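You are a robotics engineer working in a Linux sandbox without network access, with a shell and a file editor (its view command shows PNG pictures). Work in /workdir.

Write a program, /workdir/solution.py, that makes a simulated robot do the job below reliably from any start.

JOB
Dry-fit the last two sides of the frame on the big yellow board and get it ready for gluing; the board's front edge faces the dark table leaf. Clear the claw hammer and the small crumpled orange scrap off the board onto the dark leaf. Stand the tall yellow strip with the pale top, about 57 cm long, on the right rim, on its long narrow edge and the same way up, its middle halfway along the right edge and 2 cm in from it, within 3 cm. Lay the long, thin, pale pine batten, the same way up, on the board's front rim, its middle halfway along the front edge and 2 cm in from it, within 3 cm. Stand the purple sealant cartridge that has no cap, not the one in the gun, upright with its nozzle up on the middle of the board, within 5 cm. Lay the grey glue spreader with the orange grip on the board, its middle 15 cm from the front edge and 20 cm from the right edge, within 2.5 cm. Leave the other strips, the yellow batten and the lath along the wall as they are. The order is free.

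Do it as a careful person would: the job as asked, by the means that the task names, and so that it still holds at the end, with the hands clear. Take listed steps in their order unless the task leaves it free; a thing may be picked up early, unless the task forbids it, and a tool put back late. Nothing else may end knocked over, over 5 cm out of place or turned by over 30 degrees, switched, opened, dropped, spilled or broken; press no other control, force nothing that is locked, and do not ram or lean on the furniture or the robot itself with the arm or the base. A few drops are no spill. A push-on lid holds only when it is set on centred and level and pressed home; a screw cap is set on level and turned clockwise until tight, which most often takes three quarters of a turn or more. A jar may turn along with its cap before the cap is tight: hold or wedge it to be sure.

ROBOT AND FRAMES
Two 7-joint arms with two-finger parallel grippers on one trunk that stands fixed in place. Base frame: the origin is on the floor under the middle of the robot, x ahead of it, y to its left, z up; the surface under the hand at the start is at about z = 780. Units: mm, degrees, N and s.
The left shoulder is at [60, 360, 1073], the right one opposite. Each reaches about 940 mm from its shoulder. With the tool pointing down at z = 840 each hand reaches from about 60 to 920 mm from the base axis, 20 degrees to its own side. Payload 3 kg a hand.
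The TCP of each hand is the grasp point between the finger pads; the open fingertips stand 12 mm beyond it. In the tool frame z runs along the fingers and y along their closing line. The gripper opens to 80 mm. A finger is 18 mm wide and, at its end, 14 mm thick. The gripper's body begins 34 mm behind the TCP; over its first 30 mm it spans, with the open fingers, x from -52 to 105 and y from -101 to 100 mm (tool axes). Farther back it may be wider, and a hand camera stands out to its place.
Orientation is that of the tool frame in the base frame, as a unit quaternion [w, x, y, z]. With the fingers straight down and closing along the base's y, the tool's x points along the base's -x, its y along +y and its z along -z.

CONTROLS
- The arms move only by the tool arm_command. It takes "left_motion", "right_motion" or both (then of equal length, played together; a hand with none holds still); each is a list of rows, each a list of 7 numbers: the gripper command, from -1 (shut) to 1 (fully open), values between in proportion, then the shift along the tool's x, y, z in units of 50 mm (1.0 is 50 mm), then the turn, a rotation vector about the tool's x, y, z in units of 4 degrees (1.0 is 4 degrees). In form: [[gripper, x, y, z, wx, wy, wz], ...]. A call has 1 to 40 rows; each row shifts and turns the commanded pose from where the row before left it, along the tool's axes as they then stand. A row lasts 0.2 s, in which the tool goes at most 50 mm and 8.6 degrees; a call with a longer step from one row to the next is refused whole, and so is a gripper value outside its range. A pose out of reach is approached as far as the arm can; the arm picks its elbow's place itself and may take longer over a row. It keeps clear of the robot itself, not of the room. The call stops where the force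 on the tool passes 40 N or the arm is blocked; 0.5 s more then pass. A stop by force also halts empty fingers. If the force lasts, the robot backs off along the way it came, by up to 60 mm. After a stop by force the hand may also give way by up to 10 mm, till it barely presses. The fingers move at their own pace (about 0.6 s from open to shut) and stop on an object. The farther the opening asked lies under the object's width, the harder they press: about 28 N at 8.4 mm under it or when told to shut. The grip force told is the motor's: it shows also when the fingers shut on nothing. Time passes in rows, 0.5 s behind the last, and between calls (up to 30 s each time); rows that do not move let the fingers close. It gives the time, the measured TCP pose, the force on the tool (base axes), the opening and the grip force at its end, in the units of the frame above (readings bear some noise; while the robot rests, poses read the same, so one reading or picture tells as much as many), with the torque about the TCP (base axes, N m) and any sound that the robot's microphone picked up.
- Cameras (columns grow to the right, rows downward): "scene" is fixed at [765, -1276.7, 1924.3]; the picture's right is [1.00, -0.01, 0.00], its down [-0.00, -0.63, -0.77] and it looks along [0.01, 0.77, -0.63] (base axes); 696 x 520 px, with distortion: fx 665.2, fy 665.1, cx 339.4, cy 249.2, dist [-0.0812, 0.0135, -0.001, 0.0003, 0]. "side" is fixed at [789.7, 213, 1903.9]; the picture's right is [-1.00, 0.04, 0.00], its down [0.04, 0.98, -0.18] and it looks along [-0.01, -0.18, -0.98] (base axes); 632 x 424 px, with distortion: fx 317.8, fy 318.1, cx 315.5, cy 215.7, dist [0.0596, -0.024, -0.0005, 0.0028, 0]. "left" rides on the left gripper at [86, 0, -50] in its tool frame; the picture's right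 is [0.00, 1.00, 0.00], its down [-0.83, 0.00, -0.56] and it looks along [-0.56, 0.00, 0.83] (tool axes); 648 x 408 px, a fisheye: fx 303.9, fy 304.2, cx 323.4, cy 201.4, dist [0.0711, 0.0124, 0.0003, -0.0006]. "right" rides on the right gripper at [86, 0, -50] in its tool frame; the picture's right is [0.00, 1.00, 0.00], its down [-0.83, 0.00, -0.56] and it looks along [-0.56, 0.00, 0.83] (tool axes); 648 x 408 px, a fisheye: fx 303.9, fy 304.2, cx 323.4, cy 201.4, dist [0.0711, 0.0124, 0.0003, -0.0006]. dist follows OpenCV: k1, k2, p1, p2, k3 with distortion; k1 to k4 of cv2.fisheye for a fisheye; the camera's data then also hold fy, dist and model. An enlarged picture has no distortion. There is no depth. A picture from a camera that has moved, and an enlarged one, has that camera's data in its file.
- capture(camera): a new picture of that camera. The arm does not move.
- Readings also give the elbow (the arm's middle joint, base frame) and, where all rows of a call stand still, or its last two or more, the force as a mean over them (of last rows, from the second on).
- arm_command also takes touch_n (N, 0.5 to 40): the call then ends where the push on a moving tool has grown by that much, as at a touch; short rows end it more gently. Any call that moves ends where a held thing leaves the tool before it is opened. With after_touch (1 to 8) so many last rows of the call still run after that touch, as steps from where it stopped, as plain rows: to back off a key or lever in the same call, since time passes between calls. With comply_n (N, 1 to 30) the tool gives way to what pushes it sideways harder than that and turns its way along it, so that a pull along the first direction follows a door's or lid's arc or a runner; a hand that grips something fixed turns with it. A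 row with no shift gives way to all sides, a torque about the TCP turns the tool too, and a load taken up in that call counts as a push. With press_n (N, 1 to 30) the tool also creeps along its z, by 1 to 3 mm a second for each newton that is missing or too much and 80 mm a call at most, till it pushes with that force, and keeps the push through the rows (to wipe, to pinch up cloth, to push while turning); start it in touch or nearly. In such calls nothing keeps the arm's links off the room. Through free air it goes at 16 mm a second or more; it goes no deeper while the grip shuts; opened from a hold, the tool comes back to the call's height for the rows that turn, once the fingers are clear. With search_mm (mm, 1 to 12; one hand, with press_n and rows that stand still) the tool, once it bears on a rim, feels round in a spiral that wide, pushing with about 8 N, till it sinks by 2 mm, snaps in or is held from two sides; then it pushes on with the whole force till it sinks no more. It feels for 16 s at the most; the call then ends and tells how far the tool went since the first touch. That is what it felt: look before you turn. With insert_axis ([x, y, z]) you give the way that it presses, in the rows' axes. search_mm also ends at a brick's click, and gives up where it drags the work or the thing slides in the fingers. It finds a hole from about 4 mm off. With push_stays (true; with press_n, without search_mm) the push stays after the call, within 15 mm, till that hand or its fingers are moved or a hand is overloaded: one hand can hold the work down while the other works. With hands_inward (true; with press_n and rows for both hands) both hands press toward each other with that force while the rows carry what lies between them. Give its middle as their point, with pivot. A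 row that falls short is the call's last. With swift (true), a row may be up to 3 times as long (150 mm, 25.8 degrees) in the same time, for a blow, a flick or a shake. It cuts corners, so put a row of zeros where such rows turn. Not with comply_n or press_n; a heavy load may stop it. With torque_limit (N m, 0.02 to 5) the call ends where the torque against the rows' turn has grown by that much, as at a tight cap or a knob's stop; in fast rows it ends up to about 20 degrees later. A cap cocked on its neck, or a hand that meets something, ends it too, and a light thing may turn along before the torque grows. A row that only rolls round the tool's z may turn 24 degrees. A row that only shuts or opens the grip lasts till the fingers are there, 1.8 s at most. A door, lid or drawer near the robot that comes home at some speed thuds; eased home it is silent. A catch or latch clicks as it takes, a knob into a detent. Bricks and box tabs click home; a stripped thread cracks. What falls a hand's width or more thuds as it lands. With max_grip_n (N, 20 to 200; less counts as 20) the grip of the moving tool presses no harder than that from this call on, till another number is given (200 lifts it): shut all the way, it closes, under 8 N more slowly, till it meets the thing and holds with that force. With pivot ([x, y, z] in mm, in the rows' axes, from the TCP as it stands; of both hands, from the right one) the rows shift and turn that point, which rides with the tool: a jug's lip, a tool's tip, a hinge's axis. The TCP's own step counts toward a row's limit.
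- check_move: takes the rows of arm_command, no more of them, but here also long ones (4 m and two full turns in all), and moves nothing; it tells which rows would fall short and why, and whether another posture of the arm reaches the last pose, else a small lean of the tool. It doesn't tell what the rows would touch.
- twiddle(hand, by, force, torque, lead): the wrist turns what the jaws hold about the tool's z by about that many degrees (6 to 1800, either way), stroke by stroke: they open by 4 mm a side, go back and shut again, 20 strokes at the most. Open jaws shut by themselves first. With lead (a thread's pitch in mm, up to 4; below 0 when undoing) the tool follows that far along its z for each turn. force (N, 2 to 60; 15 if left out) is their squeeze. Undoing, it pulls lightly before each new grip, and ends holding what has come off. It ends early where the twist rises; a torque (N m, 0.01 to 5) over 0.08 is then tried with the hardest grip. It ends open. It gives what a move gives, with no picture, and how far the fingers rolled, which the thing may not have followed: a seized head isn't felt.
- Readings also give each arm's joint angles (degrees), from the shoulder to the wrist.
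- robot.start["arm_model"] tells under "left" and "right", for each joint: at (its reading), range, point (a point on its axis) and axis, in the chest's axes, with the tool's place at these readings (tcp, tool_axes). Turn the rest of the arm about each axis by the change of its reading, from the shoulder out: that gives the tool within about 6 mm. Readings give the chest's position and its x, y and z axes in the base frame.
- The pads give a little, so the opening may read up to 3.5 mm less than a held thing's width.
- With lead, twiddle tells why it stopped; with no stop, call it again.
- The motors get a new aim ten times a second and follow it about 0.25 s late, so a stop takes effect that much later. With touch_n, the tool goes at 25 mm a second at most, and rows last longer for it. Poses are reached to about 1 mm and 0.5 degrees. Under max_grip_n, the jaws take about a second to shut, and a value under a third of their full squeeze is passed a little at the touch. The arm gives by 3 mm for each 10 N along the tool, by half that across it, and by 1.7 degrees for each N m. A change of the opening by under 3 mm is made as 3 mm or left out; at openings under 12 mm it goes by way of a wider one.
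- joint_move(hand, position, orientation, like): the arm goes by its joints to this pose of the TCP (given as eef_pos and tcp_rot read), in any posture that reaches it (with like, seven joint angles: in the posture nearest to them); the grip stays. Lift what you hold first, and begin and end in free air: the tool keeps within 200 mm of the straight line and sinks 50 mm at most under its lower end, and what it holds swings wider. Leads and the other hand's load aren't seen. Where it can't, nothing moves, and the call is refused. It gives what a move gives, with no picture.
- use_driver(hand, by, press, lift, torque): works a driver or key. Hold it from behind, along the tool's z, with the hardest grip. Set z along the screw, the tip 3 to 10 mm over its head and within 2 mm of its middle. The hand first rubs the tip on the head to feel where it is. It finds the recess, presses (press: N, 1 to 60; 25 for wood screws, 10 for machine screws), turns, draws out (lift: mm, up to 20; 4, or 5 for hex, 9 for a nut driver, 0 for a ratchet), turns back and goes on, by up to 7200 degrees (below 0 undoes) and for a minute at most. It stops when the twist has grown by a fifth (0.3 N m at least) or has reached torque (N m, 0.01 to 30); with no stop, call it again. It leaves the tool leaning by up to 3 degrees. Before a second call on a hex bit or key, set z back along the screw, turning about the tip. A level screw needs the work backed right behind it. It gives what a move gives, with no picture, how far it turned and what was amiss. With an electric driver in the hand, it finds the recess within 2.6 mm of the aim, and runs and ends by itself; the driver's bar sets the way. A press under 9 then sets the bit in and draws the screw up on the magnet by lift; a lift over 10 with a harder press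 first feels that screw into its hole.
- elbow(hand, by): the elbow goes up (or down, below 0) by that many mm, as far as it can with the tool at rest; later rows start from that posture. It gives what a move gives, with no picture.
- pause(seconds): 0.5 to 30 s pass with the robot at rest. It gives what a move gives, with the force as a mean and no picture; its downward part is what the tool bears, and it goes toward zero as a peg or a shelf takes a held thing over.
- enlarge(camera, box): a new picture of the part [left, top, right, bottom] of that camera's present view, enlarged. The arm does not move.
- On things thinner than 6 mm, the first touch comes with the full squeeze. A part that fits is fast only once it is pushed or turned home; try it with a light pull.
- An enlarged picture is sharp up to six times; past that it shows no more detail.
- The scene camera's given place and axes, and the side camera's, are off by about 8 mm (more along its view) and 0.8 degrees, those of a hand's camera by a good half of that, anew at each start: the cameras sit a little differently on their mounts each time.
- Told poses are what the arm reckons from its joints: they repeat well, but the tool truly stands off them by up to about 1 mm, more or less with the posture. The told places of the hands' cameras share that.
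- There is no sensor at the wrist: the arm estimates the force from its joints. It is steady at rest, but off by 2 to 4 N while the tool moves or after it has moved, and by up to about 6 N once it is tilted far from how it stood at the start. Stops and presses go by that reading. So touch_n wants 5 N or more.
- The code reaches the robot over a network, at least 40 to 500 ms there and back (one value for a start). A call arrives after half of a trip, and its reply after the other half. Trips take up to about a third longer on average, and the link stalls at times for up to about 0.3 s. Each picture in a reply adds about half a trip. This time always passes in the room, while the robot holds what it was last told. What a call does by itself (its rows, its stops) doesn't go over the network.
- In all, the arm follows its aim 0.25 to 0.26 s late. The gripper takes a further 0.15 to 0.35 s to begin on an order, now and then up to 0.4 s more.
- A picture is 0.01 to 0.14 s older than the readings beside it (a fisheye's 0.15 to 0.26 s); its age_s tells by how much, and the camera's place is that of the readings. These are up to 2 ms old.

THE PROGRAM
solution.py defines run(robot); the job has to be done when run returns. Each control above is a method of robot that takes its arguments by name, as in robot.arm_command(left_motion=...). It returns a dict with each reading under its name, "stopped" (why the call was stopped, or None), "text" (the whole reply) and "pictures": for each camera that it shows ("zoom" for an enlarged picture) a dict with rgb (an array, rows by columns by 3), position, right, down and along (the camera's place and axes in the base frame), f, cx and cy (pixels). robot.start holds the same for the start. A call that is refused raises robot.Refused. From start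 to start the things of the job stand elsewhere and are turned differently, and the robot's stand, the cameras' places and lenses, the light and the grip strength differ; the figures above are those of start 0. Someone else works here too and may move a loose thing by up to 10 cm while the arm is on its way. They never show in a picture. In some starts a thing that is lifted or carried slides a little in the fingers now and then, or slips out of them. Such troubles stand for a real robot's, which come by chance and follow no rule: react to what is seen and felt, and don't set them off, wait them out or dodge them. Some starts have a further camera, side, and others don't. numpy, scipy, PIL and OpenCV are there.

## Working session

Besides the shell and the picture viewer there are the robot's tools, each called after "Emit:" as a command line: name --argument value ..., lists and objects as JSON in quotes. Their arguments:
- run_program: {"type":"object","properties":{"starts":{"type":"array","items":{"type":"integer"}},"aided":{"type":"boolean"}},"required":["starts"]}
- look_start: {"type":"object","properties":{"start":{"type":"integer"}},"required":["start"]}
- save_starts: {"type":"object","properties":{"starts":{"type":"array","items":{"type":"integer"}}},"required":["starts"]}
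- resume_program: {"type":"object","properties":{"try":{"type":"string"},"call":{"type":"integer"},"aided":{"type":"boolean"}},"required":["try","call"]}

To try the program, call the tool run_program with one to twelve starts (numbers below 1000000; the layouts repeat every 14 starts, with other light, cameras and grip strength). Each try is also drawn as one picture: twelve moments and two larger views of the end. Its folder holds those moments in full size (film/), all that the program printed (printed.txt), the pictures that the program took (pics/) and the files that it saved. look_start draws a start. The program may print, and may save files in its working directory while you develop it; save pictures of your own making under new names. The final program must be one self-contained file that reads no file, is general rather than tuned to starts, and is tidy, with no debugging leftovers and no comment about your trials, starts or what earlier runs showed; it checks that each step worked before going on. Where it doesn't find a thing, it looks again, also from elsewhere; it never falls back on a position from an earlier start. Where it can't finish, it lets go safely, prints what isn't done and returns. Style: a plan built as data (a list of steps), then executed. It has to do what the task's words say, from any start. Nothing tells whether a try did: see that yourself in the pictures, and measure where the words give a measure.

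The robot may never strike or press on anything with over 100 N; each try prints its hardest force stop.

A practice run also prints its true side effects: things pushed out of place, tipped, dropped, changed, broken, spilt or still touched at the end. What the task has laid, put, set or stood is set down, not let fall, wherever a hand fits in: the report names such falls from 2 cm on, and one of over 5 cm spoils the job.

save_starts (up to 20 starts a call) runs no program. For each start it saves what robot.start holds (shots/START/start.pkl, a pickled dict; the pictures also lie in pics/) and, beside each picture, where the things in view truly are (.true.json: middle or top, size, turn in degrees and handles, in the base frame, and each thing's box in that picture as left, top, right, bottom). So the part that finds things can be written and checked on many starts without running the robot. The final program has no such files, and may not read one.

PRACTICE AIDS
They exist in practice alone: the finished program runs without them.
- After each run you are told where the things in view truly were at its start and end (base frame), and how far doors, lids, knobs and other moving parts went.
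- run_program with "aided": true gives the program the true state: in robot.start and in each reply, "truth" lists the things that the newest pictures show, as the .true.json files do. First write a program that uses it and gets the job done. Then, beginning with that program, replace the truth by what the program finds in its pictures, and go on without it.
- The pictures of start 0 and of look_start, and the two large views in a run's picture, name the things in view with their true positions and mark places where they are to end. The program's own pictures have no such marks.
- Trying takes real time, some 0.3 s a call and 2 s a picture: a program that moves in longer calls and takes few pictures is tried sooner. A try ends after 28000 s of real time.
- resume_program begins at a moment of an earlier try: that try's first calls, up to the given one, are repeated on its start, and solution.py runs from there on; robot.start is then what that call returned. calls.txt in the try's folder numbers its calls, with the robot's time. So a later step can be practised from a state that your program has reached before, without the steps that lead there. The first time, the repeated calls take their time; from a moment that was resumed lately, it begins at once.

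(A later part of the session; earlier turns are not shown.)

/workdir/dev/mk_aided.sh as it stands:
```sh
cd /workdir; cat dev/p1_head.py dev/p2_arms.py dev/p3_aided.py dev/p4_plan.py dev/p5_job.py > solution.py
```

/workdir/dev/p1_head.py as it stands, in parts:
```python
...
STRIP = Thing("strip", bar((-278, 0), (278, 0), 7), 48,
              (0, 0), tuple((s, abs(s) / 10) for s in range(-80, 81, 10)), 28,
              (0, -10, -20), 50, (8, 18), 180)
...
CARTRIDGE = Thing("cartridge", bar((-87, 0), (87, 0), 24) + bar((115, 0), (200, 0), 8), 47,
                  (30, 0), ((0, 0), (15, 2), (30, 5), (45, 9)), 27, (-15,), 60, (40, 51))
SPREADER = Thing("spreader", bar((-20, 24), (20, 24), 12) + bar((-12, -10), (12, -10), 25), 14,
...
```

```bash
cd /workdir; sed -i 's/27, (-15,), 60, (40, 51))/27, (0, -8, -15), 60, (40, 51))/; s/for s in range(-80, 81, 10)), 28/for s in range(-50, 51, 10)), 28/' dev/p1_head.py; python3 dev/fake.py 0 1 2 3 4 5 6 7 8 9 10 11 12 13 | grep -E "start|cartridge|None" | cut -c1-120; sh dev/mk_aided.sh
```

```text
start 0 Place(x=822.0, y=161.0, yaw=0.0)
   cartridge relay ('right', [822, -274, 807, -4, 0], 4, 24, [692, 20, 811, 0, 0], 'off', 30) 4.1s
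   cartridge  ('left', [692, 20, 811, -180, 0], 2, 20, [338, -110, 807, -90, 0], 'off', 30) 0.1s
   cartridge  ('left', [338, -110, 807, -90, 0], 8, 48, [820, 164, 924, -60, 90], 'off', 30) 0.1s
start 1 Place(x=873.0, y=160.0, yaw=0.0)
   cartridge  ('right', [872, -274, 807, -4, 8], 2, 36, [430, -110, 807, 90, 8], 'off', 30) 0.2s
   cartridge  ('left', [430, -110, 807, -90, 0], 8, 48, [871, 163, 924, -59, 90], 'off', 30) 0.1s
start 2 Place(x=823.0, y=260.0, yaw=0.0)
   cartridge  ('right', [822, -174, 807, -4, 0], 3, 24, [380, -110, 807, 90, 0], 'off', 30) 0.1s
   cartridge  ('left', [380, -110, 807, -90, 0], 9, 48, [821, 263, 924, -52, 90], 'off', 30) 0.1s
start 3 Place(x=773.0, y=210.0, yaw=0.0)
   cartridge  ('right', [772, -224, 807, -4, 8], 2, 24, [399, -360, 807, 90, 8], 'off', 30) 0.1s
   cartridge  ('left', [399, -360, 807, -90, 0], 9, 36, [771, 213, 924, -57, 90], 'off', 30) 0.9s
start 4 Place(x=773.0, y=160.0, yaw=0.0)
   cartridge relay ('right', [772, -274, 807, -4, 0], 2, 36, [643, 20, 811, 0, 0], 'off', 30) 3.5s
   cartridge  ('left', [643, 20, 811, -180, 0], 2, 20, [330, -110, 807, -90, 0], 'off', 30) 0.1s
   cartridge  ('left', [330, -110, 807, -90, 0], 8, 48, [771, 163, 924, -61, 90], 'off', 30) 0.1s
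start 5 Place(x=823.0, y=210.0, yaw=0.0)
   cartridge  ('right', [778, -221, 807, -4, 15], 2, 24, [379, -405, 807, 90, 15], 'off', 74) 7.6s
   cartridge  ('left', [379, -360, 807, -90, 0], 9, 48, [821, 213, 924, -56, 90], 'off', 30) 0.3s
start 6 Place(x=823.0, y=260.0, yaw=0.0)
   cartridge  ('right', [822, -174, 807, -4, 0], 3, 24, [380, -110, 807, 90, 0], 'off', 30) 0.1s
   cartridge  ('left', [380, -110, 807, -90, 0], 9, 48, [821, 263, 924, -52, 90], 'off', 30) 0.2s
start 7 Place(x=872.0, y=261.0, yaw=0.0)
   cartridge  ('right', [872, -174, 807, -4, 15], 4, 36, [388, -170, 807, 90, 15], 'off', 30) 0.3s
   cartridge  ('left', [388, -170, 807, -90, 0], 9, 48, [870, 264, 924, -52, 90], 'off', 30) 0.2s
start 8 Place(x=823.0, y=210.0, yaw=0.0)
   cartridge  ('right', [778, -221, 807, -4, 15], 2, 24, [379, -405, 807, 90, 15], 'off', 74) 8.4s
   cartridge  ('left', [379, -360, 807, -90, 0], 9, 48, [821, 213, 924, -56, 90], 'off', 30) 0.2s
start 9 Place(x=773.0, y=210.0, yaw=0.0)
   cartridge relay ('right', [772, -224, 807, -4, 0], 2, 36, [646, 8, 811, 24, 0], 'off', 30) 4.0s
   cartridge  ('left', [646, 8, 811, -156, 0], 2, 20, [330, -110, 807, -90, 0], 'off', 30) 0.1s
   cartridge  ('left', [330, -110, 807, -90, 0], 9, 48, [771, 213, 924, -57, 90], 'off', 30) 0.2s
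start 10 Place(x=773.0, y=160.0, yaw=0.0)
   cartridge  ('right', [772, -274, 807, -4, 8], 2, 24, [399, -360, 807, 90, 8], 'off', 30) 0.3s
   cartridge  ('right', [399, -360, 807, -90, -15], 9, 48, [772, 157, 924, 81, 75], 'off', 30) 1.2s
start 11 Place(x=772.0, y=261.0, yaw=0.0)
   cartridge  ('right', [772, -174, 807, -4, 8], 2, 24, [398, -360, 807, 90, 8], 'off', 30) 0.1s
   cartridge  ('left', [398, -360, 807, -90, 0], 9, 36, [770, 264, 924, -53, 90], 'off', 30) 0.2s
start 12 Place(x=822.0, y=261.0, yaw=0.0)
   cartridge  ('right', [822, -174, 807, -4, 0], 3, 24, [448, -240, 807, 90, 0], 'off', 30) 1.4s
   cartridge  ('left', [448, -240, 807, -90, 0], 9, 36, [820, 264, 924, -52, 90], 'off', 30) 0.2s
start 13 Place(x=823.0, y=160.0, yaw=0.0)
   cartridge relay ('right', [822, -274, 807, -4, 0], 4, 24, [693, 20, 811, 0, 0], 'off', 30) 4.3s
   cartridge  ('left', [693, 20, 811, -180, 0], 2, 20, [340, -110, 807, -90, 0], 'off', 30) 0.1s
   cartridge  ('left', [340, -110, 807, -90, 0], 8, 48, [821, 163, 924, -60, 90], 'off', 30) 0.2s
```

Emit:
run_program --starts '[0]' --aided true

```text
start 0: the program ran to its end; ended at 563 s after 766 calls; force stops 0; side effects: none; picture: runs/008_start0/film.png
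truly, at the start (base frame, mm): claw hammer middle [733.0, 67.0, 798.0], turned -129.0 degrees; dark table leaf top [379.0, 200.0, 780.0], turned -90.0 degrees; creased film scrap middle [895.0, 160.0, 789.0], its own corners [[875.0, 173.0, 784.0], [888.0, 137.0, 784.0], [915.0, 147.0, 784.0], [902.0, 183.0, 784.0]], 82% lying open; yellow frame strip middle [849.0, 208.0, 810.0], turned 176.0 degrees; right rim strip on the yellow board top [822.0, -218.0, 784.0], turned -90.0 degrees; thin pine batten middle [859.0, -53.0, 797.0], turned -157.0 degrees; front rim on the yellow board top [583.0, 161.0, 784.0], turned -90.0 degrees; sealant cartridge middle [805.0, -273.0, 803.0], turned -94.0 degrees; yellow board top [822.0, 161.0, 784.0], turned -90.0 degrees; plastic glue spreader middle [463.0, -221.0, 787.0], turned -95.0 degrees; red nozzle cap middle [566.0, -424.0, 808.0], turned -180.0 degrees; washer middle [825.0, -385.0, 827.0], turned -90.0 degrees; washer middle [849.0, -355.0, 827.0], turned -90.0 degrees; nut middle [835.0, -430.0, 830.0], turned -70.0 degrees; yellow board middle [822.0, 161.0, 782.0], turned -90.0 degrees; short chipboard strip middle [653.0, 573.0, 808.0], turned 180.0 degrees
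truly, at the end (base frame, mm): claw hammer middle [374.0, 231.0, 794.0], turned -90.0 degrees; dark table leaf top [379.0, 200.0, 780.0], turned -90.0 degrees; creased film scrap middle [895.0, 160.0, 789.0], its own corners [[875.0, 173.0, 784.0], [888.0, 137.0, 784.0], [915.0, 147.0, 784.0], [902.0, 183.0, 784.0]], 82% lying open; yellow frame strip middle [850.0, 207.0, 810.0], turned 176.0 degrees; right rim strip on the yellow board top [823.0, -218.0, 784.0], turned -90.0 degrees; thin pine batten middle [444.0, 132.0, 810.0], turned -136.0 degrees; front rim on the yellow board top [583.0, 161.0, 784.0], turned -90.0 degrees; sealant cartridge middle [379.0, -126.0, 803.0], turned 0.0 degrees; yellow board top [823.0, 161.0, 784.0], turned -90.0 degrees; plastic glue spreader middle [711.0, -40.0, 791.0], turned -90.0 degrees; gun trigger middle [501.0, -750.0, 800.0], turned to -0.0 degrees (shut 0.0, open 26.0); caulking gun middle [517.0, -668.0, 802.0], turned 90.0 degrees; loaded sealant cartridge middle [567.0, -575.0, 808.0], turned -180.0 degrees; gun push rod middle [567.0, -800.0, 809.0], slid to 0.0 (shut -40.0, open 150.0); gun release tab middle [582.0, -807.0, 811.0], turned to -0.0 degrees (shut 0.0, open 18.0); short chipboard strip middle [653.0, 573.0, 808.0], turned 180.0 degrees
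truly, parts that move: gun trigger turns from 0 (shut) to 26 (open) degrees: -0 at the start, -0 to -0 on the way, -0 at the end; gun push rod slides from -40 (shut) to 150 (open) mm: 0 at the start, 0 to 0 on the way, 0 at the end; gun release tab turns from 0 (shut) to 18 (open) degrees: -0 at the start, -0 to -0 on the way, -0 at the end; desk stand drawer slides from 0 (shut) to 100 (open) mm: 0 at the start, 0 to 0 on the way, 0 at the end; left clip handle turns from 0 (shut) to 142 (open) degrees: 0 at the start, 0 to 0 on the way, 0 at the end; right clip handle turns from 0 (shut) to 142 (open) degrees: 0 at the start, 0 to 0 on the way, 0 at the end
0.03, -0.15, 0.09] 46.5
    t=495.7 right [378, -110, 821, 90, 0] w 46.5   [cartridge [378, -128, 818] 0.0 90]
    t=497.3 right [379, -110, 807, 90, 0] w 46.5 stopped in row 1 (right hand): the force on the tool changed by as much as was asked; the commanded pose now lies on the row's line, as far along as the tool got  [batten [444, 131, 811] -135.0 12] [cartridge [379, -128, 803] 0.0 90]
  put stopped in row 1 (right hand): the force on the tool changed by as much as was asked; the commanded pose now lies on the row's line, as far along as the tool got [ 0.9  0.3 -0.1] 46.5 [-0.8, -0.5, -2.1]
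    t=499.0 right [378, -110, 807, 90, 0] w 70.6   [batten [444, 131, 810] -135.0 10] [cartridge [374, -128, 803] 0.0 90]
  carry cartridge ('right', array([ 374., -110.,  807.,   90.,    0.]), 2, np.float64(24.0), array([ 378., -110.,  807.,   90.,    0.]))
  down None [-0.1  0.8  0.8]
  width 45.2 28.2
    t=520.5 right [374, -111, 831, 90, 0] w 45.2   [batten [444, 132, 810] -136.0 8] [cartridge [374, -129, 827] 0.0 90]
  load [-0.7, -1.2, -1.5] [0.08, -0.05, -0.04] 45.2
    t=522.7 right [379, -110, 821, 90, 0] w 45.2   [cartridge [379, -128, 817] 0.0 90]
    t=524.3 right [378, -110, 807, 90, 0] w 45.2 stopped in row 1 (right hand): the force on the tool changed by as much as was asked; the commanded pose now lies on the row's line, as far along as the tool got  [cartridge [378, -128, 803] 0.0 90]
  put stopped in row 1 (right hand): the force on the tool changed by as much as was asked; the commanded pose now lies on the row's line, as far along as the tool got [-0.1  0.2  0.1] 45.2 [-0.3, 0.3, -1.3]
  carry cartridge ('right', array([ 378., -110.,  807.,   90.,    0.]), 2, np.float64(24.0), array([ 378., -110.,  807.,   90.,    0.]))
  down None [ 0.2 -0.6 -0.6]
  width 45.2 27.7
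    t=546.9 right [378, -110, 831, 90, 0] w 45.2   [cartridge [378, -127, 827] 0.0 90]
  load [-1.1, 0.6, -1.3] [-0.06, -0.14, 0.0] 45.2
    t=549.3 right [379, -110, 821, 90, 0] w 45.2   [cartridge [379, -126, 817] 0.0 90]
    t=550.9 right [379, -109, 806, 90, 0] w 45.2 stopped in row 1 (right hand): the force on the tool changed by as much as was asked; the commanded pose now lies on the row's line, as far along as the tool got  [cartridge [379, -126, 803] 0.0 90]
  put stopped in row 1 (right hand): the force on the tool changed by as much as was asked; the commanded pose now lies on the row's line, as far along as the tool got [ 0.7  0.6 -0.6] 45.2 [0.9, -0.1, -0.2]
  NOT DONE
```

```bash
cd /workdir; cat > dev/show.sh <<'E'
#!/bin/sh
sed -e 's/stopped in row [0-9]* ([a-z]* hand): /STOP /; s/the force on the tool changed by as much as was asked/touch/; s/; the commanded pose now lies on the row.s line, as far along as the tool got//; s/array(//g; s/np.float64//g; s/  */ /g; s/\. *,/,/g' "$1"
E
chmod +x dev/show.sh; dev/show.sh runs/008_start0/printed.txt | head -90 | cut -c1-190
```

```text
clear the hammer onto the leaf 33.0
 carry hammer ('right', [689, 13, 799, 51, 0.]), 3, (20.0), [378, 160, 795, 90, 0.]))
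 down None [-0.4 -0.1 -0.3]
 t=45.8 right [689, 12, 799, 51, 0] w 24.1 [hammer [729, 70, 798] -129.0 1]
 width 24.1 27.6
 t=46.9 right [688, 13, 819, 51, 0] w 24.1 [hammer [729, 71, 818] -129.0 1]
 load [-0.5, -0.3, -5.3] [-0.08, -0.1, -0.08] 24.1
 t=53.1 right [380, 162, 808, 89, 0] w 24.1 [hammer [376, 232, 814] -91.0 8]
 t=54.7 right [379, 160, 796, 90, 0] w 24.1 STOP touch [hammer [374, 231, 794] -90.0 1]
 put STOP touch [0.6 0.4 1.5] 24.1 [0.2, 0.1, -1.1]
 done
take the cartridge away from the right rim 63.1
 carry cartridge ('right', [ 822, -274, 807, 176, 0.]), 4, (24.0), [692, 20, 811, 180, 0.]))
 t=78.3 right [823, -274, 820, 176, 0] w 60.1 STOP touch 
 down STOP touch [ 0.7 0.3 13.1]
 trouble: the fingers met something
 carry cartridge ('right', [ 822, -274, 807, 176, 0.]), 4, (24.0), [692, 20, 811, 180, 0.]))
 t=97.6 right [823, -273, 809, 176, 0] w 59.7 STOP touch 
 down STOP touch [0.5 1.6 1.7]
 width 45.2 28.1
 t=100.6 right [822, -268, 831, 177, 0] w 45.2 [cartridge [805, -267, 824] -94.0 90]
 load [-0.4, -0.8, -2.6] [-0.06, -0.15, 0.1] 45.2
 t=108.4 right [489, 22, 828, 179, 0] w 45.2 [cartridge [475, 22, 822] -91.0 90]
 t=110.9 right [692, 20, 826, 180, 0] w 45.2 [cartridge [678, 20, 819] -90.0 90]
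 t=112.6 right [693, 20, 813, 180, 0] w 45.2 STOP touch [cartridge [679, 20, 807] -90.0 90]
 put STOP touch [0.8 0.3 2.3] 45.2 [-0.1, 0.1, -3.4]
 carry cartridge ('right', [696, 21, 811, 180, 0.]), 2, (20.0), [692, 20, 811, 180, 0.]))
 down None [ 0.4 -0.3 -0.4]
 width 45.2 27.7
 t=140.4 right [696, 21, 831, 180, 0] w 45.2 [cartridge [677, 21, 827] -90.0 90]
 load [-0.6, -0.8, -2.6] [-0.14, -0.14, -0.09] 45.2
 t=142.7 right [692, 20, 825, 180, 0] w 45.2 [cartridge [674, 19, 822] -90.0 90]
 t=144.4 right [692, 21, 810, 180, 0] w 45.2 STOP touch [cartridge [674, 21, 807] -89.0 90]
 put STOP touch [ 0.3 0.9 -0.5] 45.2 [0.9, 1.2, -0.2]
 carry cartridge ('right', [691, 20, 811, 181, 0.]), 2, (20.0), [692, 20, 811, 180, 0.]))
 down None [ 0.4 0.3 -0.3]
 width 45.2 27.9
 t=171.6 right [691, 20, 831, 181, 0] w 45.2 [cartridge [673, 20, 827] -89.0 91]
 load [-0.1, -1.4, -1.9] [0.02, 0.14, -0.17] 45.2
 t=173.9 right [691, 21, 824, 180, 0] w 45.2 [cartridge [674, 21, 821] -91.0 90]
 t=175.6 right [693, 20, 811, 180, 0] w 45.2 STOP touch [cartridge [675, 20, 807] -91.0 90]
 put STOP touch [ 0.7 -0.5 -0.1] 45.2 [-0.1, -0.1, -1.5]
 carry cartridge ('right', [692, 20, 811, 179, 0.]), 2, (20.0), [692, 20, 811, 180, 0.]))
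 down None [-0.5 0.4 -0.6]
 width 45.2 28.2
 t=203.9 right [693, 20, 831, 179, 0] w 45.2 [cartridge [676, 20, 827] -91.0 90]
 load [0.5, -0.5, -1.1] [0.0, 0.12, -0.08] 45.2
 t=206.2 right [692, 20, 825, 180, 0] w 45.2 [cartridge [675, 20, 822] -90.0 90]
 t=208.0 right [692, 19, 811, 180, 0] w 45.2 STOP touch [cartridge [675, 19, 807] -90.0 90]
 put STOP touch [ 0.1 -0.6 -0.4] 45.2 [-0.3, -1.0, -0.4]
 carry cartridge ('right', [692, 19, 811, 180, 0.]), 2, (20.0), [692, 20, 811, 180, 0.]))
 down None [-0.2 -0.5 0.4]
 width 45.2 27.8
 t=235.5 right [693, 19, 830, 180, 0] w 45.2 [cartridge [676, 19, 826] -90.0 90]
 load [0.4, -1.2, -2.0] [0.03, 0.07, -0.1] 45.2
 t=237.9 right [692, 20, 825, 180, 0] w 45.2 [cartridge [675, 20, 821] -89.0 90]
 t=239.6 right [693, 20, 811, 180, 0] w 45.2 STOP touch [cartridge [676, 19, 807] -89.0 90]
 put STOP touch [ 1.2 -0.3 0.4] 45.2 [0.2, -0.4, -1.3]
 carry cartridge ('right', [692, 20, 811, 181, 0.]), 2, (20.0), [692, 20, 811, 180, 0.]))
 down None [-0.1 -0.2 0. ]
 width 45.2 27.8
 t=267.2 right [692, 20, 831, 181, 0] w 45.2 [cartridge [675, 20, 826] -89.0 90]
 load [0.2, -1.8, -1.4] [0.22, 0.04, -0.09] 45.2
 t=269.5 right [692, 20, 825, 180, 0] w 45.2 [cartridge [675, 20, 821] -90.0 90]
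 t=271.1 right [692, 21, 811, 180, 0] w 45.2 STOP touch [cartridge [675, 21, 807] -90.0 90]
 put STOP touch [ 0.2 0.7 -0.1] 45.2 [-1.1, -0.9, -0.5]
 NOT DONE
stand the strip on the right rim 278.4
 carry strip None
 NOT DONE
clear the scrap onto the leaf 278.4
 carry scrap None
 NOT DONE
lay the batten on the front rim 278.4
 carry batten ('right', [ 675, -131, 798, 23, 0.]), 2, (44.0), [582, -39, 798, 90, 0.]))
 down None [ 0.2 -0.1 -0.2]
 width 14.5 27.5
 t=331.6 right [677, -126, 842, 23, 0] w 14.5 [batten [861, -48, 842] -157.0 1]
 load [-0.4, -0.8, 0.3] [0.01, 0.04, -0.14] 14.5
 t=336.9 right [583, -38, 815, 90, 1] w 14.5 [batten [583, 159, 847] -90.0 11]
 t=338.1 right [583, -38, 815, 90, 1] w 14.5 STOP touch [batten [584, 158, 846] -90.0 10] [cartridge [676, 19, 807] -92.0 90]
 put STOP touch [ 0.1 0.5 16.6] 14.5 [0.5, -2.3, 1.8]
 t=339.7 right [582, -38, 814, 90, 0] w 38.6 [batten [582, 160, 828] -91.0 3]
 done
lay the spreader on the board 347.0
 carry spreader ('right', [ 487, -223, 796, 85, 0.]), 2, (24.0), [734, -40, 800, 90, 0.]))
 down None [0.2 0.7 0.2]
 width 21.1 27.8
 t=360.1 right [487, -224, 820, 85, 0] w 21.1 [spreader [463, -223, 810] -94.0 0]
 load [-0.4, 0.4, -0.6] [-0.07, 0.08, -0.03] 21.1
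```

```bash
cd /workdir/dev; wc -l p*.py; cat p1_head.py; cat p2_arms.py
```

```text
  198 p1_head.py
  166 p2_arms.py
   44 p3_aided.py
  202 p4_plan.py
  118 p5_job.py
  728 total
"""Dry-fit the last two sides of the frame on the yellow board and get it ready for gluing.

PLAN lists the steps. Each step is a closed loop: look for the thing, stop if it is at its goal,
else choose a hand, a grip and a route, carry it there and look again. A thing that no one hand
can take all the way is set down on the dark leaf for the other hand. Units: mm, degrees, N.
"""
import functools
import itertools
from dataclasses import dataclass
from typing import NamedTuple

import cv2
import numpy as np
from scipy.optimize import least_squares
from scipy.spatial.transform import Rotation

TABLE_Z = 780.0
BOARD_Z = TABLE_Z + 4.0
BOARD_DEPTH, BOARD_WIDTH = 523.0, 801.0
FRONT, RIGHT = -BOARD_DEPTH / 2, -BOARD_WIDTH / 2     # edges in the board's frame
LEAF_WIDTH = 257.0
HANDS = ("left", "right")
SIDE = {"left": 1, "right": -1}


# ---------------------------------------------------------------- geometry

def heading(angle):
    return np.array([np.cos(np.radians(angle)), np.sin(np.radians(angle))])


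def bearing(vector):
    return float(np.degrees(np.arctan2(vector[1], vector[0])))


def wrap(angle, period=360.0):
    return (angle + period / 2) % period - period / 2


def unit(vector):
    return vector / max(np.linalg.norm(vector), 1e-9)


class Place(NamedTuple):
    """A frame on the table: its origin and the direction of its first axis."""
    x: float
    y: float
    yaw: float

    @property
    def xy(self):
        return np.array([self.x, self.y])

    @property
    def axes(self):
        return np.array([heading(self.yaw), heading(self.yaw + 90)])

    def to_base(self, points):
        return self.xy + np.asarray(points, float) @ self.axes

    def to_own(self, points):
        return (np.asarray(points, float) - self.xy) @ self.axes.T

    def at(self, u, v, turn=0.0):
        return Place(*self.to_base([u, v]), self.yaw + turn)


class Pose(NamedTuple):
    """A hand's TCP. With tilt 0 the fingers point down and the camera is on the side opposite to
    yaw; tilt leans the fingers toward yaw. Yaw is not wrapped: it tells how the wrist is wound."""
    x: float
    y: float
    z: float
    yaw: float
    tilt: float

    @property
    def xyz(self):
        return np.array(self[:3])

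    @property
    def rotation(self):
        (cy, sy), (ct, st) = heading(self.yaw), heading(self.tilt)
        return np.array([[-cy * ct, -sy, cy * st], [-sy * ct, cy, sy * st], [-st, 0.0, -ct]])

    def shifted(self, dx=0.0, dy=0.0, dz=0.0):
        return self._replace(x=self.x + dx, y=self.y + dy, z=self.z + dz)


def subdivide(poses, step, turn):
    """The poses after the first one, with more between them: at most step and turn apart."""
    fine = []
    for a, b in zip(poses, poses[1:]):
        change = np.subtract(b, a)
        count = int(np.ceil(max(np.linalg.norm(change[:3]) / step, np.hypot(*change[3:]) / turn, 1)))
        fine += [Pose(*(a + change * (i + 1) / count)) for i in range(count)]
    return fine


def gap(movers, obstacles):
    """Least room between columns (x, y, radius, bottom) and columns (x, y, radius, top)."""
    if not len(obstacles):
        return np.inf
    a, b = movers[:, None], obstacles[None]
    beside = np.hypot(a[..., 0] - b[..., 0], a[..., 1] - b[..., 1]) - a[..., 2] - b[..., 2]
    return float(np.maximum(beside, a[..., 3] - b[..., 3]).min())


def bar(start, end, radius):
    """Discs (u, v, radius) that fill a bar."""
    count = int(np.hypot(*np.subtract(end, start)) / max(radius, 12)) + 2
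    return [(*point, radius) for point in np.linspace(start, end, count)]


# ---------------------------------------------------------------- the things

@dataclass(frozen=True, eq=False)
class Thing:
    """A thing as it lies, in its own frame; the fingers close across its first axis."""
    name: str
    discs: list              # its footprint
    height: float
    grip_at: tuple           # the best point to hold it
    grip_shifts: tuple       # other points along its axis, each with how much worse it is
    grip_z: float            # the TCP's height over its underside
    tilts: tuple
    opening: float
    held: tuple              # the openings that mean it is held
    period: float = 360.0    # the turn after which it is the same again
    skews: tuple = (0,)      # how far the hand may be turned against it

    def columns(self, place, z):
        discs = np.array(self.discs)
        return np.column_stack([place.to_base(discs[:, :2]), discs[:, 2], np.full(len(discs), z)])


HAMMER = Thing("hammer", bar((-142, 0), (130, 0), 14) + bar((138, -50), (138, 50), 18), 33,
               (70, 0), ((0, 0), (-15, 2), (15, 2), (-35, 6)), 15, (0, -15, 15, -30), 64, (14, 36))
SCRAP = Thing("scrap", [(0, 0, 23)], 10,
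              (0, 0), ((0, 0), (-5, 2), (5, 2), (-9, 5), (9, 5), (-13, 9), (13, 9)), 0,
              (0, -15, -25, -35, -40, -45), 60, (-5, 45), 180, (0, -15, 15, -30, 30, -45, 45, -65, 65, 90))
STRIP = Thing("strip", bar((-278, 0), (278, 0), 7), 48,
              (0, 0), tuple((s, abs(s) / 10) for s in range(-50, 51, 10)), 28,
              (0, -10, -20), 50, (8, 18), 180)
BATTEN = Thing("batten", bar((-297, 0), (297, 0), 8), 22,
               (0, 0), tuple((s, abs(s) / 20) for s in range(-200, 201, 20)), 14,
               (0, -12, -24), 50, (9, 20), 180)
CARTRIDGE = Thing("cartridge", bar((-87, 0), (87, 0), 24) + bar((115, 0), (200, 0), 8), 47,
                  (30, 0), ((0, 0), (15, 2), (30, 5), (45, 9)), 27, (0, -8, -15), 60, (40, 51))
SPREADER = Thing("spreader", bar((-20, 24), (20, 24), 12) + bar((-12, -10), (12, -10), 25), 14,
                 (0, 24), ((0, 0),), 16, (0, -15, 15, -30), 50, (12, 28))
CARTRIDGE_BASE, CARTRIDGE_RADIUS, CARTRIDGE_LENGTH = -110.0, 23.5, 315.0


# ---------------------------------------------------------------- the plan

class OnLeaf(NamedTuple):
    """Anywhere on the dark leaf, best at this y of the base frame."""
    y: float


class OnBoard(NamedTuple):
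    """With its middle at a point of the board's frame; turn None leaves the direction free."""
    u: float
    v: float
    turn: float
    within: float


class Upright(NamedTuple):
    """Standing on its base at a point of the board's frame."""
    u: float
    v: float
    within: float


class Relay(NamedTuple):
    """A free spot from which one hand can take the thing on to its goal."""
    goal: tuple
    board_too: bool = True


class Step(NamedTuple):
    text: str
    thing: Thing
    goal: tuple


BOARD_MIDDLE = Upright(0, 0, 35)
PLAN = [
    Step("clear the hammer onto the leaf", HAMMER, OnLeaf(230)),
    Step("take the cartridge away from the right rim", CARTRIDGE, Relay(BOARD_MIDDLE, board_too=False)),
    Step("stand the strip on the right rim", STRIP, OnBoard(0, RIGHT + 26, 0, 14)),
    Step("clear the scrap onto the leaf", SCRAP, OnLeaf(620)),
    Step("lay the batten on the front rim", BATTEN, OnBoard(FRONT + 22, 0, 90, 15)),
    Step("lay the spreader on the board", SPREADER, OnBoard(FRONT + 150, RIGHT + 200, None, 12)),
    Step("stand the cartridge on the middle of the board", CARTRIDGE, BOARD_MIDDLE),
]


# ---------------------------------------------------------------- the arms

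UPPER_ARM, FOREARM, FOREARM_BEND = 326.6, 392.8, 12.1
WRIST_BEHIND, WRIST_ASIDE = 207.0, 88.0
CAMERA_IN_TOOL = np.array([86.0, 0.0, -50.0])
TRAVEL_Z = TABLE_Z + 150
HAND_BALLS = np.array([(0, y, -55, 21) for y in range(-80, 81, 20)]
                      + [(-36, 0, -60, 19), (95, 0, -68, 21), (0, 0, -140, 46)], float)


class Trouble(Exception):
    """A move did not go as planned; the step looks again and starts over."""


class Arms:
    """Moves the hands along lists of poses and tells which poses they can take."""

    def __init__(self, robot):
        self.robot = robot
        self.reading = robot.start
        self.opening = dict.fromkeys(HANDS, 80.0)
        self.shoulder, self.roll_range, self.aim = {}, {}, {}
        for hand in HANDS:
            model = robot.start["arm_model"][hand]
            self.shoulder[hand] = np.add(robot.start["chest position"], model["point"][0])
            self.roll_range[hand] = model["range"][6]
            roll = SIDE[hand] * self.reading[hand + "_joint angles"][6]
            self.aim[hand] = Pose(0, 0, 0, roll, 0)

    def width(self, hand):
        return self.reading[hand + "_width"]

    def _frame(self, hand):
        w, x, y, z = self.reading[hand + "_tcp_rot"]
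        return np.array(self.reading[hand + "_eef_pos"]), Rotation.from_quat([x, y, z, w]).as_matrix()

    def pose(self, hand):
        position, rotation = self._frame(hand)
        last = self.aim[hand].yaw
        yaw = last + wrap(bearing(rotation[:, 1]) - 90 - last)
        return Pose(*position, yaw, bearing((-rotation[2, 2], -rotation[2, 0])))

    def outward(self, hand, xy):
        return bearing(np.asarray(xy) - self.shoulder[hand][:2])

    def posture(self, hand, pose):
        """The wrist's place, how far it is from full stretch, and its bend and roll, elbow up."""
        rotation = pose.rotation
        axis = rotation[:, 2]
        behind = pose.xyz - WRIST_BEHIND * axis - self.shoulder[hand]
        forearm = out = unit(np.array([behind[0], behind[1], 0.0]))
        for _ in range(5):
            aside = unit(forearm - (forearm @ axis) * axis)
            wrist = behind - WRIST_ASIDE * (aside if aside @ out > -0.3 else -aside)
            span = np.linalg.norm(wrist)
            cosine = (span ** 2 + FOREARM ** 2 - UPPER_ARM ** 2) / (2 * span * FOREARM)
            dip = np.degrees(np.arccos(np.clip(cosine, -1, 1)) - np.arcsin(wrist[2] / span)) + FOREARM_BEND
            level, drop = heading(dip)
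            forearm = np.array([*(level * unit(wrist[:2])), -drop])
        bend = np.degrees(np.arccos(np.clip(forearm @ axis, -1, 1))) * (1 if aside @ out > -0.3 else -1)
        wound = pose.yaw - bearing(out)
        roll = wound + wrap(-bearing((-aside @ rotation[:, 0], aside @ rotation[:, 1])) - wound)
        return wrist + self.shoulder[hand], UPPER_ARM + FOREARM - span, bend, SIDE[hand] * roll

    def can_take(self, hand, pose, slack=8.0):
        _, spare, bend, roll = self.posture(hand, pose)
        low, high = self.roll_range[hand]
        return slack <= spare < 460 and 12 < bend < 150 and low + 12 < roll < high - 12

    def windings(self, hand, pose, slack=8.0):
        """The ways to wind the wrist for a pose."""
        poses = [pose._replace(yaw=wrap(pose.yaw) + turns) for turns in (-360, 0, 360)]
        return [p for p in poses if abs(p.yaw) < 330 and self.can_take(hand, p, slack)]

    def columns(self, hand, pose, opening):
        """The fingers, hand and wrist as columns (x, y, radius, bottom)."""
        fingers = [(0, s * (opening / 2 + 7), 4, 9) for s in (-1, 1)]
        balls = np.vstack([fingers, HAND_BALLS])
        centres = np.vstack([pose.xyz + balls[:, :3] @ pose.rotation.T, self.posture(hand, pose)[0]])
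        radii = np.append(balls[:, 3], 62)
        return np.column_stack([centres[:, :2], radii, centres[:, 2] - radii])

    def _rows(self, hand, poses, step, turn):
        position, rotation = self._frame(hand)
        grip = self.opening[hand] / 40 - 1
        rows = []
        for pose in subdivide([self.pose(hand), *poses], step, turn):
            shift = rotation.T @ (pose.xyz - position)
            twist = Rotation.from_matrix(rotation.T @ pose.rotation).as_rotvec(degrees=True)
            rows.append([float(value) for value in (grip, *shift / 50, *twist / 4)])
            position, rotation = pose.xyz, pose.rotation
        return rows

    def confirms(self, hand, poses):
        """Whether the robot itself finds the whole way in reach."""
        try:
            reply = self.robot.check_move(**{hand + "_motion": self._rows(hand, poses, 900, 35)})
        except self.robot.Refused:
            return False
        return "fall short" not in reply["text"]

    def _command(self, hand, rows, **options):
        try:
            self.reading = self.robot.arm_command(**{hand + "_motion": rows}, **options)
        except self.robot.Refused as refusal:
            raise Trouble(f"a move was refused: {refusal}") from None
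        TRACE(self, hand)
        return self.reading["stopped"]

    def move(self, hand, *poses, step=45.0, turn=7.5, **options):
        """Goes through the poses; returns why it stopped early, or None."""
        poses = subdivide([self.pose(hand), *poses], step * 0.9, turn * 0.9)
        for first in range(0, len(poses), 30):
            part = poses[first:first + 30]
            rows = self._rows(hand, part, step * 1.1, turn * 1.1)
            stopped = self._command(hand, rows[:40], **options)
            self.aim[hand] = min(part, key=lambda pose: self._miss(hand, pose))
            if stopped:
                return stopped
        return None

    def _miss(self, hand, pose):
        position, rotation = self._frame(hand)
        angle = np.degrees(Rotation.from_matrix(rotation.T @ pose.rotation).magnitude())
        return np.linalg.norm(position - pose.xyz) + 2 * angle

    def go(self, hand, *poses, **options):
        """A move that has to arrive."""
        stopped = self.move(hand, *poses, **options)
        if stopped or self._miss(hand, poses[-1]) > 15:
            raise Trouble(f"the {hand} hand did not arrive ({stopped or 'out of reach'})")

    def grip(self, hand, opening, **options):
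        self.opening[hand] = float(np.clip(opening, 0, 80))
        self._command(hand, [[self.opening[hand] / 40 - 1, 0, 0, 0, 0, 0, 0]] * 3, **options)

    def way_to(self, hand, goal):
        """Poses that take an empty hand up, over and down to the goal."""
        start = self.pose(hand)
        high = [pose._replace(z=max(pose.z, TRAVEL_Z)) for pose in (start, goal)]
        over = subdivide(high, 120, 40)
        return [self._eased(hand, pose) for pose in [high[0], *over[:-1]]] + [high[1], goal]

    def _eased(self, hand, pose):
        """A pose near this one that the arm can take."""
        out = heading(self.outward(hand, pose[:2]))
        for lean, shift in itertools.product((1.0, 0.6, 0.3, 0.0), (0, -20, 20, -50, 50, -100, 100)):
            eased = pose.shifted(*(shift * out))._replace(tilt=lean * pose.tilt)
            if self.can_take(hand, eased, 2.0):
                return eased
        return pose

    def travel(self, hand, goal):
        """Parks the other hand and takes this one to the goal."""
        self.park(HANDS[1 - HANDS.index(hand)])
        self.go(hand, *self.way_to(hand, goal))

    def park(self, hand):
        now = self.pose(hand)
        spot = self.shoulder[hand][:2] + (330, 290 * SIDE[hand])
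        if np.linalg.norm(now.xyz[:2] - spot) > 30:
            out = self.outward(hand, spot)
            wound = np.clip(SIDE[hand] * (now.yaw - out), -180, 90)
            self.go(hand, *self.way_to(hand, Pose(*spot, TABLE_Z + 280, out + SIDE[hand] * wound, 0)))
```

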